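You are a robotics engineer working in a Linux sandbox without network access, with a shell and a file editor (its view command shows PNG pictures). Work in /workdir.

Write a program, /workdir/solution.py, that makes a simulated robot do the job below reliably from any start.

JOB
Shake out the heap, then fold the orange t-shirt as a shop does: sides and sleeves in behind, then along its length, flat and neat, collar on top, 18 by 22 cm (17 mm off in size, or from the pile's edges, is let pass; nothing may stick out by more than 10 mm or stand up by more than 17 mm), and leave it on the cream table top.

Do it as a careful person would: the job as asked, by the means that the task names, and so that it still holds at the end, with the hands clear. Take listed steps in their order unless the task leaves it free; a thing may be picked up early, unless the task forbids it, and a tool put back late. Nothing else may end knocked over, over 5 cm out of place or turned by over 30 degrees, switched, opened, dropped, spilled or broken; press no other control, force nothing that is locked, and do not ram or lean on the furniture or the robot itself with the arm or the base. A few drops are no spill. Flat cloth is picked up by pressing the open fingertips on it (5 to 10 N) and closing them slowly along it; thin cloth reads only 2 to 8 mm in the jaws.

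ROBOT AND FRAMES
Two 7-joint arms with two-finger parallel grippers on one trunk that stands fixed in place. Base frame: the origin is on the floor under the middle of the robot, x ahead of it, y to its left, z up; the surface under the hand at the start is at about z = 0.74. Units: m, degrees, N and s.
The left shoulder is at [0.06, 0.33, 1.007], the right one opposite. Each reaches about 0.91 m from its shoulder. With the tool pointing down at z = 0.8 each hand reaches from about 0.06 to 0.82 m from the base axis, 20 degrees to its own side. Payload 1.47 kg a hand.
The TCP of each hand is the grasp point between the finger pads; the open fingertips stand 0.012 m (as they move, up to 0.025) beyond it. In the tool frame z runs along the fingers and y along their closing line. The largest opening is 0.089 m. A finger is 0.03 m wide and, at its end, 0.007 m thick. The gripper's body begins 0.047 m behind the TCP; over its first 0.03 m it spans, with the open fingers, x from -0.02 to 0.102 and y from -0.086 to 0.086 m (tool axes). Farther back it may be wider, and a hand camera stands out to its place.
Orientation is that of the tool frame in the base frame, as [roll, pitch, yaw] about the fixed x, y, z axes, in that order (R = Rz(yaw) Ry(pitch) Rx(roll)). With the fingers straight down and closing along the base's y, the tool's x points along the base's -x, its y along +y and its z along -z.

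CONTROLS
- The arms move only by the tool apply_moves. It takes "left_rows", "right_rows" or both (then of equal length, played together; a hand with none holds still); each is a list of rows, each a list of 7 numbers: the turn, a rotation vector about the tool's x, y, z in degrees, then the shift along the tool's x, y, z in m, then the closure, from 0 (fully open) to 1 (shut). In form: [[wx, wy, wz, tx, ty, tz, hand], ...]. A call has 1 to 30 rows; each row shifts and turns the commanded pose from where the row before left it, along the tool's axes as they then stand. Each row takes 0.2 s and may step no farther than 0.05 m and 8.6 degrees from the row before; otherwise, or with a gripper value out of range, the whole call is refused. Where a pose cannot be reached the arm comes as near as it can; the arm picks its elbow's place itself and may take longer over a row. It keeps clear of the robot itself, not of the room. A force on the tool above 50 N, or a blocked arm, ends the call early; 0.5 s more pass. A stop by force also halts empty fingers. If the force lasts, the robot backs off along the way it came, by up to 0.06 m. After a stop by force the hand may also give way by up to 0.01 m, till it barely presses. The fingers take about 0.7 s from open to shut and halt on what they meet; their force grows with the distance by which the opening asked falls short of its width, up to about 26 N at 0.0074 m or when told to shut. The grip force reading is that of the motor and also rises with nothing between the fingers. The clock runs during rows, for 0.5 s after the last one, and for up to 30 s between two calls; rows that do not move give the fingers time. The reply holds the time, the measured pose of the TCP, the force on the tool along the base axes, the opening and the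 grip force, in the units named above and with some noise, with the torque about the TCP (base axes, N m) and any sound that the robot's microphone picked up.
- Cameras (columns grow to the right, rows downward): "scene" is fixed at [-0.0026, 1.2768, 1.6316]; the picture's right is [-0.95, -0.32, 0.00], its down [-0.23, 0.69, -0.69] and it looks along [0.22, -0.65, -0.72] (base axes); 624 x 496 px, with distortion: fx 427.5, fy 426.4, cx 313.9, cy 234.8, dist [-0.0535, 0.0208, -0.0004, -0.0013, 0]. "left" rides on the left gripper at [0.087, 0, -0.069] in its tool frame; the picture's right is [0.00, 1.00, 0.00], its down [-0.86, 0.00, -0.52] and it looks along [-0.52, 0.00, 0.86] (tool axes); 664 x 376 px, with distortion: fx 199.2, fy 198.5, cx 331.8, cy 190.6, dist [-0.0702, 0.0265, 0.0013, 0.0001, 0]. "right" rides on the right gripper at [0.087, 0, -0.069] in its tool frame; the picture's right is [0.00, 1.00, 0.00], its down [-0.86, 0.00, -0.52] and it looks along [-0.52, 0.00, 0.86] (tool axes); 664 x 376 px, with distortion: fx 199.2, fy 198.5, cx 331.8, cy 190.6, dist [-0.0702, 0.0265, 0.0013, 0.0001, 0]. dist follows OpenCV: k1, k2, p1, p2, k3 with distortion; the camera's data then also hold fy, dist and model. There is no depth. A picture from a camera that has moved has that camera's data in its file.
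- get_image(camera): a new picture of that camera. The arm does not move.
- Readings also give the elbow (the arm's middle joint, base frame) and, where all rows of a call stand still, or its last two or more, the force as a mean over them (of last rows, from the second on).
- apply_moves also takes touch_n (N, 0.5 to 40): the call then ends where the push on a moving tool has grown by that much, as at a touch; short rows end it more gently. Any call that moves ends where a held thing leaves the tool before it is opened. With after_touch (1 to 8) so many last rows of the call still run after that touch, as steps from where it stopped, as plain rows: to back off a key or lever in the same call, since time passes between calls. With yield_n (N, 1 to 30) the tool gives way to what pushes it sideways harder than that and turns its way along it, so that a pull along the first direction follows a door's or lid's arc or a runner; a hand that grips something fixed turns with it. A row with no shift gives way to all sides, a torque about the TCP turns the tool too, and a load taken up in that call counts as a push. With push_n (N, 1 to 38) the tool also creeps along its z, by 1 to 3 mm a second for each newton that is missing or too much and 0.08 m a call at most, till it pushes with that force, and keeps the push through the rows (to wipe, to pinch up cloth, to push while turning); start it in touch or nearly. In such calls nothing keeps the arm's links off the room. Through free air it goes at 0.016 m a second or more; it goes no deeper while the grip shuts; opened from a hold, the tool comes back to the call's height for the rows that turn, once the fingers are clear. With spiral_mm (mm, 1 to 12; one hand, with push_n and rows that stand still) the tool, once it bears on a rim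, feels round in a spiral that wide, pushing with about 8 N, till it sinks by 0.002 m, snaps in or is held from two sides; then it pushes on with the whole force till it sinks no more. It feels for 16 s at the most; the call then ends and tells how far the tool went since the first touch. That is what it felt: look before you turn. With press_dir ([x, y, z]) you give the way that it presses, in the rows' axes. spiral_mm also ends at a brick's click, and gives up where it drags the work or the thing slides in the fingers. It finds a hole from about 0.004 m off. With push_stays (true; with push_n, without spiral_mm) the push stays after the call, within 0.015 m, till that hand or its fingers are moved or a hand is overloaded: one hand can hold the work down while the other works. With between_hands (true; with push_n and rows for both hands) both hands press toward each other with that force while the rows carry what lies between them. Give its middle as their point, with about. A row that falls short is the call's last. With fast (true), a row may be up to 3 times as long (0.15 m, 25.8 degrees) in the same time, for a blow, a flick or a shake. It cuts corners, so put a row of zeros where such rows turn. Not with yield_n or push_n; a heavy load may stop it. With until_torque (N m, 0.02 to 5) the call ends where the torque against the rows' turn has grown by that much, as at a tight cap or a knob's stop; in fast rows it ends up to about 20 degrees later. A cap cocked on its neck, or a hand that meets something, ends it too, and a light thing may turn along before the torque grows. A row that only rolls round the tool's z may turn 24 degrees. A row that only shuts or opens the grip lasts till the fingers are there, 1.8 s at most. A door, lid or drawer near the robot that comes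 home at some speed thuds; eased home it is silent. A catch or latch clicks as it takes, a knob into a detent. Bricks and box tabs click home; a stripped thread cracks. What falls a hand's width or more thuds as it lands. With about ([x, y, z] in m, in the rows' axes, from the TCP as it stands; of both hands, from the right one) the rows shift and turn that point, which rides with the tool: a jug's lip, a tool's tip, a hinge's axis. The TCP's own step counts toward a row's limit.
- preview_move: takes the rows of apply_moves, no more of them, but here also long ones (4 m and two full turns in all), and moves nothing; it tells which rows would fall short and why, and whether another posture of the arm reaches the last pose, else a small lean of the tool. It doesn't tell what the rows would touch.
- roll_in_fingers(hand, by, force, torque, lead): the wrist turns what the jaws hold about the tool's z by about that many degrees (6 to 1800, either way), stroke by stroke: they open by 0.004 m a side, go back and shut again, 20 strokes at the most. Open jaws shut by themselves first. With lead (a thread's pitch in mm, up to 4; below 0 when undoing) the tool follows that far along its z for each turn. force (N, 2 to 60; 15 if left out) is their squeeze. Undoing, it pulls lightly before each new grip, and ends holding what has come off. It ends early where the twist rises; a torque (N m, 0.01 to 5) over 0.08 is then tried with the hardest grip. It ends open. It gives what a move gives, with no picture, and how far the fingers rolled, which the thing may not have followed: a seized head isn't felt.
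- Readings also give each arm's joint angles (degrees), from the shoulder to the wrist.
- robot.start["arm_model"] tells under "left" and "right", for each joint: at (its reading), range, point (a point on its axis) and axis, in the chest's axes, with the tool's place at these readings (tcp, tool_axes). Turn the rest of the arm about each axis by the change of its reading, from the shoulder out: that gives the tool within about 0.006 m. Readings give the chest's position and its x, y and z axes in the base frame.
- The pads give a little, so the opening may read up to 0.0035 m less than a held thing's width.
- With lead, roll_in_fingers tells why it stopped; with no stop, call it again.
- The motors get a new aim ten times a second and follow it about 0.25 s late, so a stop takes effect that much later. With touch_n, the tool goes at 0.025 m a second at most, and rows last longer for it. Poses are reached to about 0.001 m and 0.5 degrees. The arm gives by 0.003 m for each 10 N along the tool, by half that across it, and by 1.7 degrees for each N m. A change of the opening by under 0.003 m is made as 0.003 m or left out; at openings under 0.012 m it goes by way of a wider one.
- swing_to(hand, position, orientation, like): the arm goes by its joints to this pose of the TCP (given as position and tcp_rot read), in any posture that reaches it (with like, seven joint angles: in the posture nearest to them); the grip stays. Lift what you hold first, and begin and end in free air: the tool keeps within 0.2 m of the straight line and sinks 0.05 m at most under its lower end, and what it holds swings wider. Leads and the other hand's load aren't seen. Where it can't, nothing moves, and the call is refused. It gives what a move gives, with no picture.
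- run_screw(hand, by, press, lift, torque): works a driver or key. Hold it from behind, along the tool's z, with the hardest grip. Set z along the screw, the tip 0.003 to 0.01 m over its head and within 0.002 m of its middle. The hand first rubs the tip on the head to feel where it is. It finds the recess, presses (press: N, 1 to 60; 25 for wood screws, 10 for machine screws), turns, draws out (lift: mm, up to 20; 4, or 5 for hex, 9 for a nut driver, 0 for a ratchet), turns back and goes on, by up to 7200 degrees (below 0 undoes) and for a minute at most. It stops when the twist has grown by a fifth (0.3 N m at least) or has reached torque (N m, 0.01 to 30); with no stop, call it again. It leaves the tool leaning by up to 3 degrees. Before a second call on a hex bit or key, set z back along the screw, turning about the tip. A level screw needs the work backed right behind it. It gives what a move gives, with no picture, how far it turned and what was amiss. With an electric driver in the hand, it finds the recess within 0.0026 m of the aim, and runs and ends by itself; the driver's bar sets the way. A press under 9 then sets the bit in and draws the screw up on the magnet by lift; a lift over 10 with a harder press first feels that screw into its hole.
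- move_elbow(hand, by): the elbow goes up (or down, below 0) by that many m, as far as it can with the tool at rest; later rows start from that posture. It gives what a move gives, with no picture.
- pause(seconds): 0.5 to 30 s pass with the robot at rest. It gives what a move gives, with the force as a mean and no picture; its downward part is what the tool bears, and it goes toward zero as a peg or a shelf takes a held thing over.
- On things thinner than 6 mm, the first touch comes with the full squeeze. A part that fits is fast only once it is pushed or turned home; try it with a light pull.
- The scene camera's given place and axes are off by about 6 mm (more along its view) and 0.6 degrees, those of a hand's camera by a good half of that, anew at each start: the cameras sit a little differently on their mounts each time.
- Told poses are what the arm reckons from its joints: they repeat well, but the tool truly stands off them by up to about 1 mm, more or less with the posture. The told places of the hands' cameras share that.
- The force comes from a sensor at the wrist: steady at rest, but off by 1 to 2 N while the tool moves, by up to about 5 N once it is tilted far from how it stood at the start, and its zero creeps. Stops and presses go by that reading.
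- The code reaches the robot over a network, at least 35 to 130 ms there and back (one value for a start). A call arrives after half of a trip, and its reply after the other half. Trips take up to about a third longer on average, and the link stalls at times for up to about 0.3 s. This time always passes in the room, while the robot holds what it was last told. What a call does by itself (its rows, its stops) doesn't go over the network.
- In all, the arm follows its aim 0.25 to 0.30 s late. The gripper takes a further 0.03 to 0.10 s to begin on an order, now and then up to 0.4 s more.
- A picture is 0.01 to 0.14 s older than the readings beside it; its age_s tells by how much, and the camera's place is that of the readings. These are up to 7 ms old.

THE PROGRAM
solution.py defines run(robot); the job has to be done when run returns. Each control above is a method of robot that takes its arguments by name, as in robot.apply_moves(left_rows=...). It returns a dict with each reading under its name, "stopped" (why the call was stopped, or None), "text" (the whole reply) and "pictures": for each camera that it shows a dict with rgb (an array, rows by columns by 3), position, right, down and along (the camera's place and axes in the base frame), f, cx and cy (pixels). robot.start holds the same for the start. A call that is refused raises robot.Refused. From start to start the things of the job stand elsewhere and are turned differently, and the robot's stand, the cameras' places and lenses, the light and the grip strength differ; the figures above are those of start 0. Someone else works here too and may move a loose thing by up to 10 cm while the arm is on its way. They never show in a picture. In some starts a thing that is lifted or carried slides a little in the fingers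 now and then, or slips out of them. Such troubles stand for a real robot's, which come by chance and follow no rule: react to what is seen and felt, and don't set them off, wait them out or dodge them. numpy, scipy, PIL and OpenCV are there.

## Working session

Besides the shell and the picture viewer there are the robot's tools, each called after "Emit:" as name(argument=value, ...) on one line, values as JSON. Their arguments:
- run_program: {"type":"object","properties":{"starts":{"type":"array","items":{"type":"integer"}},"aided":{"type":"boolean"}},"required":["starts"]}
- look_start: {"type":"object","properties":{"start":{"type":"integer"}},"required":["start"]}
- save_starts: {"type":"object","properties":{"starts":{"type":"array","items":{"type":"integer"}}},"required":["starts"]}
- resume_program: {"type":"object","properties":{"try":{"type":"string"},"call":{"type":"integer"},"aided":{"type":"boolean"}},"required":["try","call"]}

Start 0 reads:
clock: 0.0
left_position: [0.4351, 0.476, 1.027]
left_tcp_rot: [-180.0, 0.0, -179.9]
left_force: [0.0, 0.0, 0.0]
left_moment: [0.0, 0.0, 0.0]
left_width: 0.0889
left_grip_force: 0.0
left_joint angles: [-42.9, -15.6, 19.2, 122.2, 5.3, 72.6, 154.1]
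left_elbow: [0.0489, 0.296, 1.3029]
right_position: [0.462, -0.0265, 1.0295]
right_tcp_rot: [-180.0, 0.0, -180.0]
right_force: [0.0, 0.0, 0.0]
right_moment: [0.0, 0.0, 0.0]
right_width: 0.0889
right_grip_force: 0.1
right_joint angles: [28.4, 4.9, 9.1, 101.0, -0.8, 74.2, -142.4]
right_elbow: [0.1231, -0.286, 1.295]
chest position: [-0.0002, -0.0, 1.0069]
chest axes: [[1.0, 0.0004, 0.0], [-0.0004, 1.0, 0.0], [0.0, 0.0, 1.0]]
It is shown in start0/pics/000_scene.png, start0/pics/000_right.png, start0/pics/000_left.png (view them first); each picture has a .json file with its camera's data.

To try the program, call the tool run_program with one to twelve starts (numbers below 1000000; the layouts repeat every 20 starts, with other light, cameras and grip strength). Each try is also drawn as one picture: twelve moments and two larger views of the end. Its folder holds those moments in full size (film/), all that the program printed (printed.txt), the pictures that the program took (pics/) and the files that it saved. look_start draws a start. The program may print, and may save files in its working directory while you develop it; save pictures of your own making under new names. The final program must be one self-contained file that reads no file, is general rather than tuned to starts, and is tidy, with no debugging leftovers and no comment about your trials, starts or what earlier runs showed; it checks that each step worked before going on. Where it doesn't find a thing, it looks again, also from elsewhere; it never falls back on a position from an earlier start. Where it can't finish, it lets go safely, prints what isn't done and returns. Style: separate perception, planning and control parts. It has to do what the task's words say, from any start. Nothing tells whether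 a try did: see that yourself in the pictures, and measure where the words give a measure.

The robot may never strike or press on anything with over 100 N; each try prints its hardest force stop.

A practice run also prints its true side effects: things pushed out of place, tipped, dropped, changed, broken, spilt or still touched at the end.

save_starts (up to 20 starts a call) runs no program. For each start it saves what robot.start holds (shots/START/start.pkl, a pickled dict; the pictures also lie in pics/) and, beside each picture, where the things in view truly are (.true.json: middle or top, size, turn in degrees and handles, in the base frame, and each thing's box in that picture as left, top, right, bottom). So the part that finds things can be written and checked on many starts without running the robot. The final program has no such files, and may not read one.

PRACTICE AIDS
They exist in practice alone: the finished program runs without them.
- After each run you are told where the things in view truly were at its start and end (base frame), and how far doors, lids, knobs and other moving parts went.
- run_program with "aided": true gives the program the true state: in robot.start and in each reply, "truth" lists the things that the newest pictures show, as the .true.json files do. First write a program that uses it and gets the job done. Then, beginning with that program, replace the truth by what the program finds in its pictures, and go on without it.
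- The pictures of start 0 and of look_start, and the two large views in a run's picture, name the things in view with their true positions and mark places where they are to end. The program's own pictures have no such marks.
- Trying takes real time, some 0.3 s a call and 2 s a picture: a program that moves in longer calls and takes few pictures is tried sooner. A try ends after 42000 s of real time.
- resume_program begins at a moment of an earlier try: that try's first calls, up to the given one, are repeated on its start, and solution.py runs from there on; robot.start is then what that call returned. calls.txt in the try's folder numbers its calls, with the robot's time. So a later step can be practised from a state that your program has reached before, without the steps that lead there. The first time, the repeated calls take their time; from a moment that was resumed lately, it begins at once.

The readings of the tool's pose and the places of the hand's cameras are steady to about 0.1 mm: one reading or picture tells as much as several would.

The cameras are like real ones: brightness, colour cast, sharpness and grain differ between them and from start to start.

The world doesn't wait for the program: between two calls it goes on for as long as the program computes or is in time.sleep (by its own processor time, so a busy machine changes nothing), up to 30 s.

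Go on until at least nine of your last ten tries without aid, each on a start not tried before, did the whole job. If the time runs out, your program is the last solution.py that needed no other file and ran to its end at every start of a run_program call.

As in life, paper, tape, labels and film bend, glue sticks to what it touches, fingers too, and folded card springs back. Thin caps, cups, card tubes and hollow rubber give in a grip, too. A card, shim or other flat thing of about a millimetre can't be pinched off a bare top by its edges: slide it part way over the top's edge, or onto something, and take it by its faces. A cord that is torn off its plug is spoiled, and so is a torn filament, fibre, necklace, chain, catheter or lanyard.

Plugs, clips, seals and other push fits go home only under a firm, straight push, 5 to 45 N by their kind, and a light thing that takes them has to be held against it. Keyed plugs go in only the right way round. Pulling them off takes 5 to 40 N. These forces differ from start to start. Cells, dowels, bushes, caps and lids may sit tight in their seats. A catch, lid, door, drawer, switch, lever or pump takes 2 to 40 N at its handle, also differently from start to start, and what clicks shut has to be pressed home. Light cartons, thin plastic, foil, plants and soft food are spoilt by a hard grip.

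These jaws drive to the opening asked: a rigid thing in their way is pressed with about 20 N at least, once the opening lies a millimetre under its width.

```bash
cd /workdir; ls -laR . | head -50; nproc; free -g; python3 -c "import sys; print(sys.version)"; pip list 2>/dev/null
```

```text
.:
total 16
drwxr-xr-x  4 agent agent 4096 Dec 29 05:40 .
drwxr-xr-x 22 root  root  4096 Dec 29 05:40 ..
drwxr-xr-x  2 agent agent 4096 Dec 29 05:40 pics
drwxr-xr-x  3 agent agent 4096 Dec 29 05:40 start0

./pics:
total 8
drwxr-xr-x 2 agent agent 4096 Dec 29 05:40 .
drwxr-xr-x 4 agent agent 4096 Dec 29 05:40 ..

./start0:
total 12
drwxr-xr-x 3 agent agent 4096 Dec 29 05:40 .
drwxr-xr-x 4 agent agent 4096 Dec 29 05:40 ..
drwxr-xr-x 2 agent agent 4096 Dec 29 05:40 pics

./start0/pics:
total 932
drwxr-xr-x 2 agent agent   4096 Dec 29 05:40 .
drwxr-xr-x 3 agent agent   4096 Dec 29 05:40 ..
-rw-r--r-- 1 agent agent    274 Jan  1  1970 000_left.json
-rw-r--r-- 1 agent agent 315862 Jan  1  1970 000_left.png
-rw-r--r-- 1 agent agent    274 Jan  1  1970 000_right.json
-rw-r--r-- 1 agent agent 275605 Jan  1  1970 000_right.png
-rw-r--r-- 1 agent agent    279 Jan  1  1970 000_scene.json
-rw-r--r-- 1 agent agent 333989 Jan  1  1970 000_scene.png
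2
               total        used        free      shared  buff/cache   available
Mem:               3           0           3           0           0           3
Swap:              0           0           0
3.13.15 (main, Aug  5 2026, 12:25:43) [GCC 15.3.0]
```

View /workdir/start0/pics/000_scene.png

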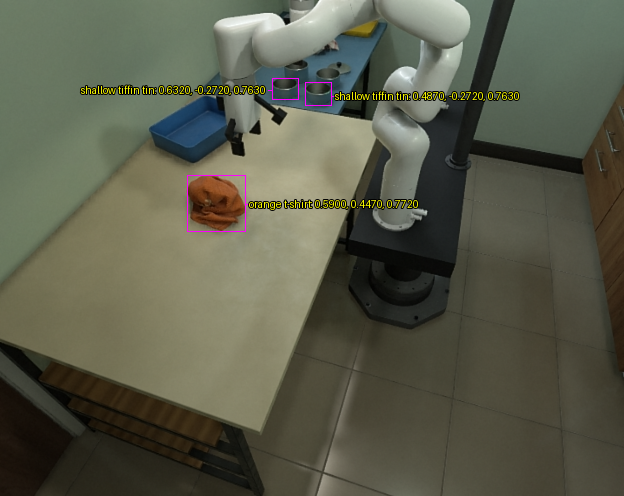

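View /workdir/start0/pics/000_right.png

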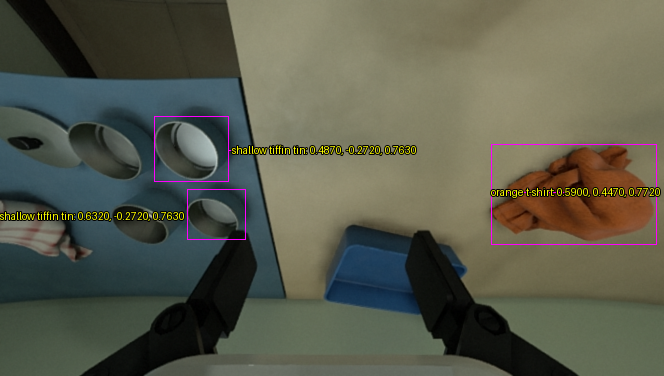

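View /workdir/start0/pics/000_left.png

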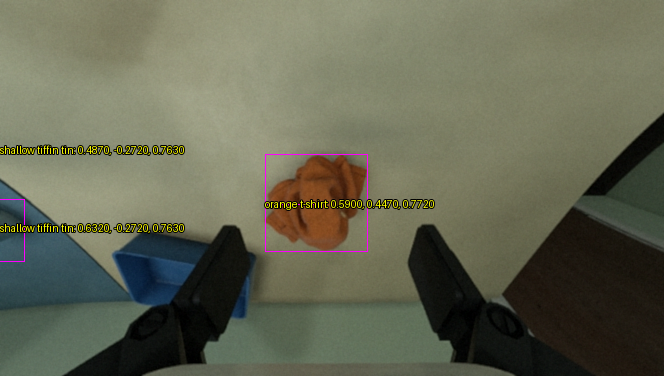

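Emit:
save_starts(starts=[0,1,2,3,4,5,6,7,8,9,10,11,12,13,14,15,16,17,18,19])

```text
shots/0: start.pkl, pics/000_scene.true.json, pics/000_right.true.json, pics/000_left.true.json
shots/1: start.pkl, pics/000_scene.true.json, pics/000_right.true.json, pics/000_left.true.json
shots/2: start.pkl, pics/000_scene.true.json, pics/000_right.true.json, pics/000_left.true.json
shots/3: start.pkl, pics/000_scene.true.json, pics/000_right.true.json, pics/000_left.true.json
shots/4: start.pkl, pics/000_scene.true.json, pics/000_right.true.json, pics/000_left.true.json
shots/5: start.pkl, pics/000_scene.true.json, pics/000_right.true.json, pics/000_left.true.json
shots/6: start.pkl, pics/000_scene.true.json, pics/000_right.true.json, pics/000_left.true.json
shots/7: start.pkl, pics/000_scene.true.json, pics/000_right.true.json, pics/000_left.true.json
shots/8: start.pkl, pics/000_scene.true.json, pics/000_right.true.json, pics/000_left.true.json
shots/9: start.pkl, pics/000_scene.true.json, pics/000_right.true.json, pics/000_left.true.json
shots/10: start.pkl, pics/000_scene.true.json, pics/000_right.true.json, pics/000_left.true.json
shots/11: start.pkl, pics/000_scene.true.json, pics/000_right.true.json, pics/000_left.true.json
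shots/12: start.pkl, pics/000_scene.true.json, pics/000_right.true.json, pics/000_left.true.json
shots/13: start.pkl, pics/000_scene.true.json, pics/000_right.true.json, pics/000_left.true.json
shots/14: start.pkl, pics/000_scene.true.json, pics/000_right.true.json, pics/000_left.true.json
shots/15: start.pkl, pics/000_scene.true.json, pics/000_right.true.json, pics/000_left.true.json
shots/16: start.pkl, pics/000_scene.true.json, pics/000_right.true.json, pics/000_left.true.json
shots/17: start.pkl, pics/000_scene.true.json, pics/000_right.true.json, pics/000_left.true.json
shots/18: start.pkl, pics/000_scene.true.json, pics/000_right.true.json, pics/000_left.true.json
shots/19: start.pkl, pics/000_scene.true.json, pics/000_right.true.json, pics/000_left.true.json
```

```bash
cd /workdir; cat start0/pics/*.json; python3 -c "
import numpy, scipy, cv2, PIL
print(numpy.__version__, scipy.__version__, cv2.__version__, PIL.__version__)"; python3 -c "import matplotlib" ; python3 -c "import numba"; python3 -c "import mujoco"; python3 -c "import sklearn";python3 -c "import torch"; which gcc g++ cc clang; df -h /workdir
```

```text
{"position": [0.3486, 0.4754, 1.0966], "right": [-0.0017, 1.0, -0.0004], "down": [0.8557, 0.0015, 0.5175], "along": [0.5175, 0.0006, -0.8557], "f": 199.2, "cx": 331.8, "cy": 190.6, "fy": 198.5, "dist": [-0.0702, 0.0265, 0.0013, 0.0001, 0], "model": "radial", "age_s": 0.049}{"position": [0.3754, -0.0268, 1.0985], "right": [-0.0012, 1.0, 0.0001], "down": [0.8555, 0.0009, 0.5177], "along": [0.5177, 0.0007, -0.8555], "f": 199.2, "cx": 331.8, "cy": 190.6, "fy": 198.5, "dist": [-0.0702, 0.0265, 0.0013, 0.0001, 0], "model": "radial", "age_s": 0.039}{"position": [-0.0026, 1.2768, 1.6316], "right": [-0.9475, -0.3199, 0.0], "down": [-0.2319, 0.6869, -0.6888],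 "along": [0.2203, -0.6526, -0.725], "f": 427.5, "cx": 313.9, "cy": 234.8, "fy": 426.4, "dist": [-0.0535, 0.0208, -0.0004, -0.0013, 0], "model": "radial", "age_s": 0.064}2.3.5 1.16.1 4.12.0 12.3.0
Filesystem      Size  Used Avail Use% Mounted on
/dev/vda        252G  1.4G   80G   2% /Traceback (most recent call last):
  File "<string>", line 1, in <module>
    import matplotlib
ModuleNotFoundError: No module named 'matplotlib'
Traceback (most recent call last):
  File "<string>", line 1, in <module>
    import numba
ModuleNotFoundError: No module named 'numba'
Traceback (most recent call last):
  File "<string>", line 1, in <module>
    import sklearn
ModuleNotFoundError: No module named 'sklearn'
Traceback (most recent call last):
  File "<string>", line 1, in <module>
    import torch
ModuleNotFoundError: No module named 'torch'
which: no gcc in (/usr/local/sbin:/usr/local/bin:/usr/sbin:/usr/bin:/sbin:/bin)
which: no g++ in (/usr/local/sbin:/usr/local/bin:/usr/sbin:/usr/bin:/sbin:/bin)
which: no cc in (/usr/local/sbin:/usr/local/bin:/usr/sbin:/usr/bin:/sbin:/bin)
which: no clang in (/usr/local/sbin:/usr/local/bin:/usr/sbin:/usr/bin:/sbin:/bin)
```

```bash
cd /workdir; mkdir -p tools tmp; cat > tools/mont.py <<'E'
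import sys, cv2, numpy as np
def mont(files, out, cols=4, w=None, labels=None):
    ims=[cv2.imread(f) if isinstance(f,str) else f for f in files]
    if w: ims=[cv2.resize(i,(w,int(i.shape[0]*w/i.shape[1])),interpolation=cv2.INTER_AREA) for i in ims]
    H=max(i.shape[0] for i in ims); W=max(i.shape[1] for i in ims)
    rows=(len(ims)+cols-1)//cols
    o=np.zeros((rows*H,cols*W,3),np.uint8)
    for k,i in enumerate(ims):
        i=i.copy()
        if labels: cv2.putText(i,str(labels[k]),(4,16),0,0.5,(0,255,255),1)
        o[k//cols*H:k//cols*H+i.shape[0],k%cols*W:k%cols*W+i.shape[1]]=i
    cv2.imwrite(out,o)
if __name__=="__main__":
    mont(sys.argv[4:],sys.argv[1],int(sys.argv[2]),int(sys.argv[3]) or None,[f.split('/')[-1] for f in sys.argv[4:]])
E
python3 -c "
import sys; sys.path.insert(0,'tools')
from mont import mont
mont([f'shots/{i}/pics/000_scene.png' for i in range(20)],'tmp/a.png',5,400,list(range(20)))
mont([f'shots/{i}/pics/000_left.png' for i in range(20)],'tmp/b.png',4,480,list(range(20)))
import pickle
d=pickle.load(open('shots/0/start.pkl','rb'))
for k,v in d.items():
    if k!='pictures': print(k,':',v)
print(d['pictures']['left'].keys())
"; cat shots/0/pics/000_scene.true.json
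```

```text
stopped : None
text : clock: 0.0
left_position: [0.4351, 0.476, 1.027]
left_tcp_rot: [-180.0, 0.0, -179.9]
left_force: [0.0, 0.0, 0.0]
left_moment: [0.0, 0.0, 0.0]
left_width: 0.0889
left_grip_force: 0.0
left_joint angles: [-42.9, -15.6, 19.2, 122.2, 5.3, 72.6, 154.1]
left_elbow: [0.0489, 0.296, 1.3029]
right_position: [0.462, -0.0265, 1.0295]
right_tcp_rot: [-180.0, 0.0, -180.0]
right_force: [0.0, 0.0, 0.0]
right_moment: [0.0, 0.0, 0.0]
right_width: 0.0889
right_grip_force: 0.1
right_joint angles: [28.4, 4.9, 9.1, 101.0, -0.8, 74.2, -142.4]
right_elbow: [0.1231, -0.286, 1.295]
chest position: [-0.0002, -0.0, 1.0069]
chest axes: [[1.0, 0.0004, 0.0], [-0.0004, 1.0, 0.0], [0.0, 0.0, 1.0]]
clock : 0.0
left_position : [0.4351, 0.476, 1.027]
left_tcp_rot : [-180.0, 0.0, -179.9]
left_force : [0.0, 0.0, 0.0]
left_moment : [0.0, 0.0, 0.0]
left_width : 0.0889
left_grip_force : 0.0
left_joint angles : [-42.9, -15.6, 19.2, 122.2, 5.3, 72.6, 154.1]
left_elbow : [0.0489, 0.296, 1.3029]
right_position : [0.462, -0.0265, 1.0295]
right_tcp_rot : [-180.0, 0.0, -180.0]
right_force : [0.0, 0.0, 0.0]
right_moment : [0.0, 0.0, 0.0]
right_width : 0.0889
right_grip_force : 0.1
right_joint angles : [28.4, 4.9, 9.1, 101.0, -0.8, 74.2, -142.4]
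right_elbow : [0.1231, -0.286, 1.295]
chest position : [-0.0002, -0.0, 1.0069]
chest axes : [[1.0, 0.0004, 0.0], [-0.0004, 1.0, 0.0], [0.0, 0.0, 1.0]]
arm_model : {'left': {'at': [-42.87, -15.59, 19.2, 122.19, 5.32, 72.63, 154.13], 'range': [[-175.0, 175.0], [-116.0, 118.0], [-175.0, 175.0], [-3.0, 181.0], [-175.0, 175.0], [-95.0, 178.0], [-175.0, 175.0]], 'point': [[0.06, 0.33, 0.0], [0.06, 0.33, 0.0], [0.0023, 0.2764, 0.2822], [0.049, 0.2963, 0.2955], [0.3669, 0.4427, 0.267], [0.3669, 0.4427, 0.267], [0.4353, 0.476, 0.17]], 'axis': [[0.0, 0.0, -1.0], [-0.6803, 0.7329, 0.0], [0.1969, 0.1828, -0.9632], [-0.4103, 0.9077, 0.0884], [-0.8585, -0.4171, 0.2983], [-0.4371, 0.8994, -0.0001], [-0.0002, 0.0001, 1.0]], 'slides': [False, False, False, False, False, False, False], 'tcp': [0.4353, 0.4759, 0.0202], 'tool_axes': [[-1.0, -0.0009, -0.0002], [-0.0009, 1.0, -0.0001], [0.0002, -0.0001, -1.0]]}, 'right': {'at': [28.37, 4.86, 9.05, 100.95, -0.79, 74.22, -142.39], 'range': [[-175.0, 175.0], [-116.0, 118.0], [-175.0, 175.0], [-3.0, 181.0], [-175.0, 175.0], [-95.0, 178.0], [-175.0, 175.0]], 'point': [[0.06, -0.33, 0.0], [0.06, -0.33, 0.0], [0.0819, -0.3182, 0.2919], [0.1234, -0.2864, 0.2876], [0.4018, -0.0732, 0.2691], [0.4018, -0.0732, 0.2691], [0.4621, -0.0268, 0.1722]], 'axis': [[0.0, 0.0, 1.0], [-0.4752, 0.8799, 0.0], [0.0746, 0.0403, 0.9964], [-0.6072, 0.7944, 0.0133], [0.7624, 0.5874, -0.2715], [-0.6103, 0.7922, 0.0001], [0.0003, 0.0003, -1.0]], 'slides': [False, False, False, False, False, False, False], 'tcp': [0.4621, -0.0268, 0.0224], 'tool_axes': [[-1.0, -0.0001, -0.0003], [-0.0001, 1.0, 0.0003], [0.0003, 0.0003, -1.0]]}}
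dict_keys(['position', 'right', 'down', 'along', 'f', 'cx', 'cy', 'fy', 'dist', 'model', 'age_s', 'rgb'])
{"time_s": 0.0, "things": [{"name": "cream table top", "top": [0.597, 0.428, 0.74], "size": [1.19, 0.79], "yaw": 90.0}, {"name": "orange t-shirt", "centre": [0.59, 0.447, 0.772], "corners": [[0.489, 0.498, 0.744], [0.637, 0.33, 0.748], [0.688, 0.403, 0.742], [0.519, 0.547, 0.744]], "top_z": 0.851, "own_corners": [[0.511, 0.443, 0.741], [0.583, 0.451, 0.741], [0.639, 0.349, 0.741], [0.535, 0.524, 0.741]], "lies_open": 0.2, "neck": [0.674, 0.425, 0.745], "box": [187, 175, 245, 231]}, {"name": "shallow tiffin tin", "centre": [0.487, -0.272, 0.763], "size": [0.105, 0.105, 0.046], "yaw": 90.0, "tilt": 0, "foot_top_z": [0.74, 0.786], "box": [305, 82, 331, 105]}, {"name": "shallow tiffin tin", "centre": [0.632, -0.272, 0.763], "size": [0.105, 0.105, 0.046], "yaw": 90.0, "tilt": 0, "foot_top_z": [0.74, 0.786], "box": [272, 78, 298, 99]}]}
```

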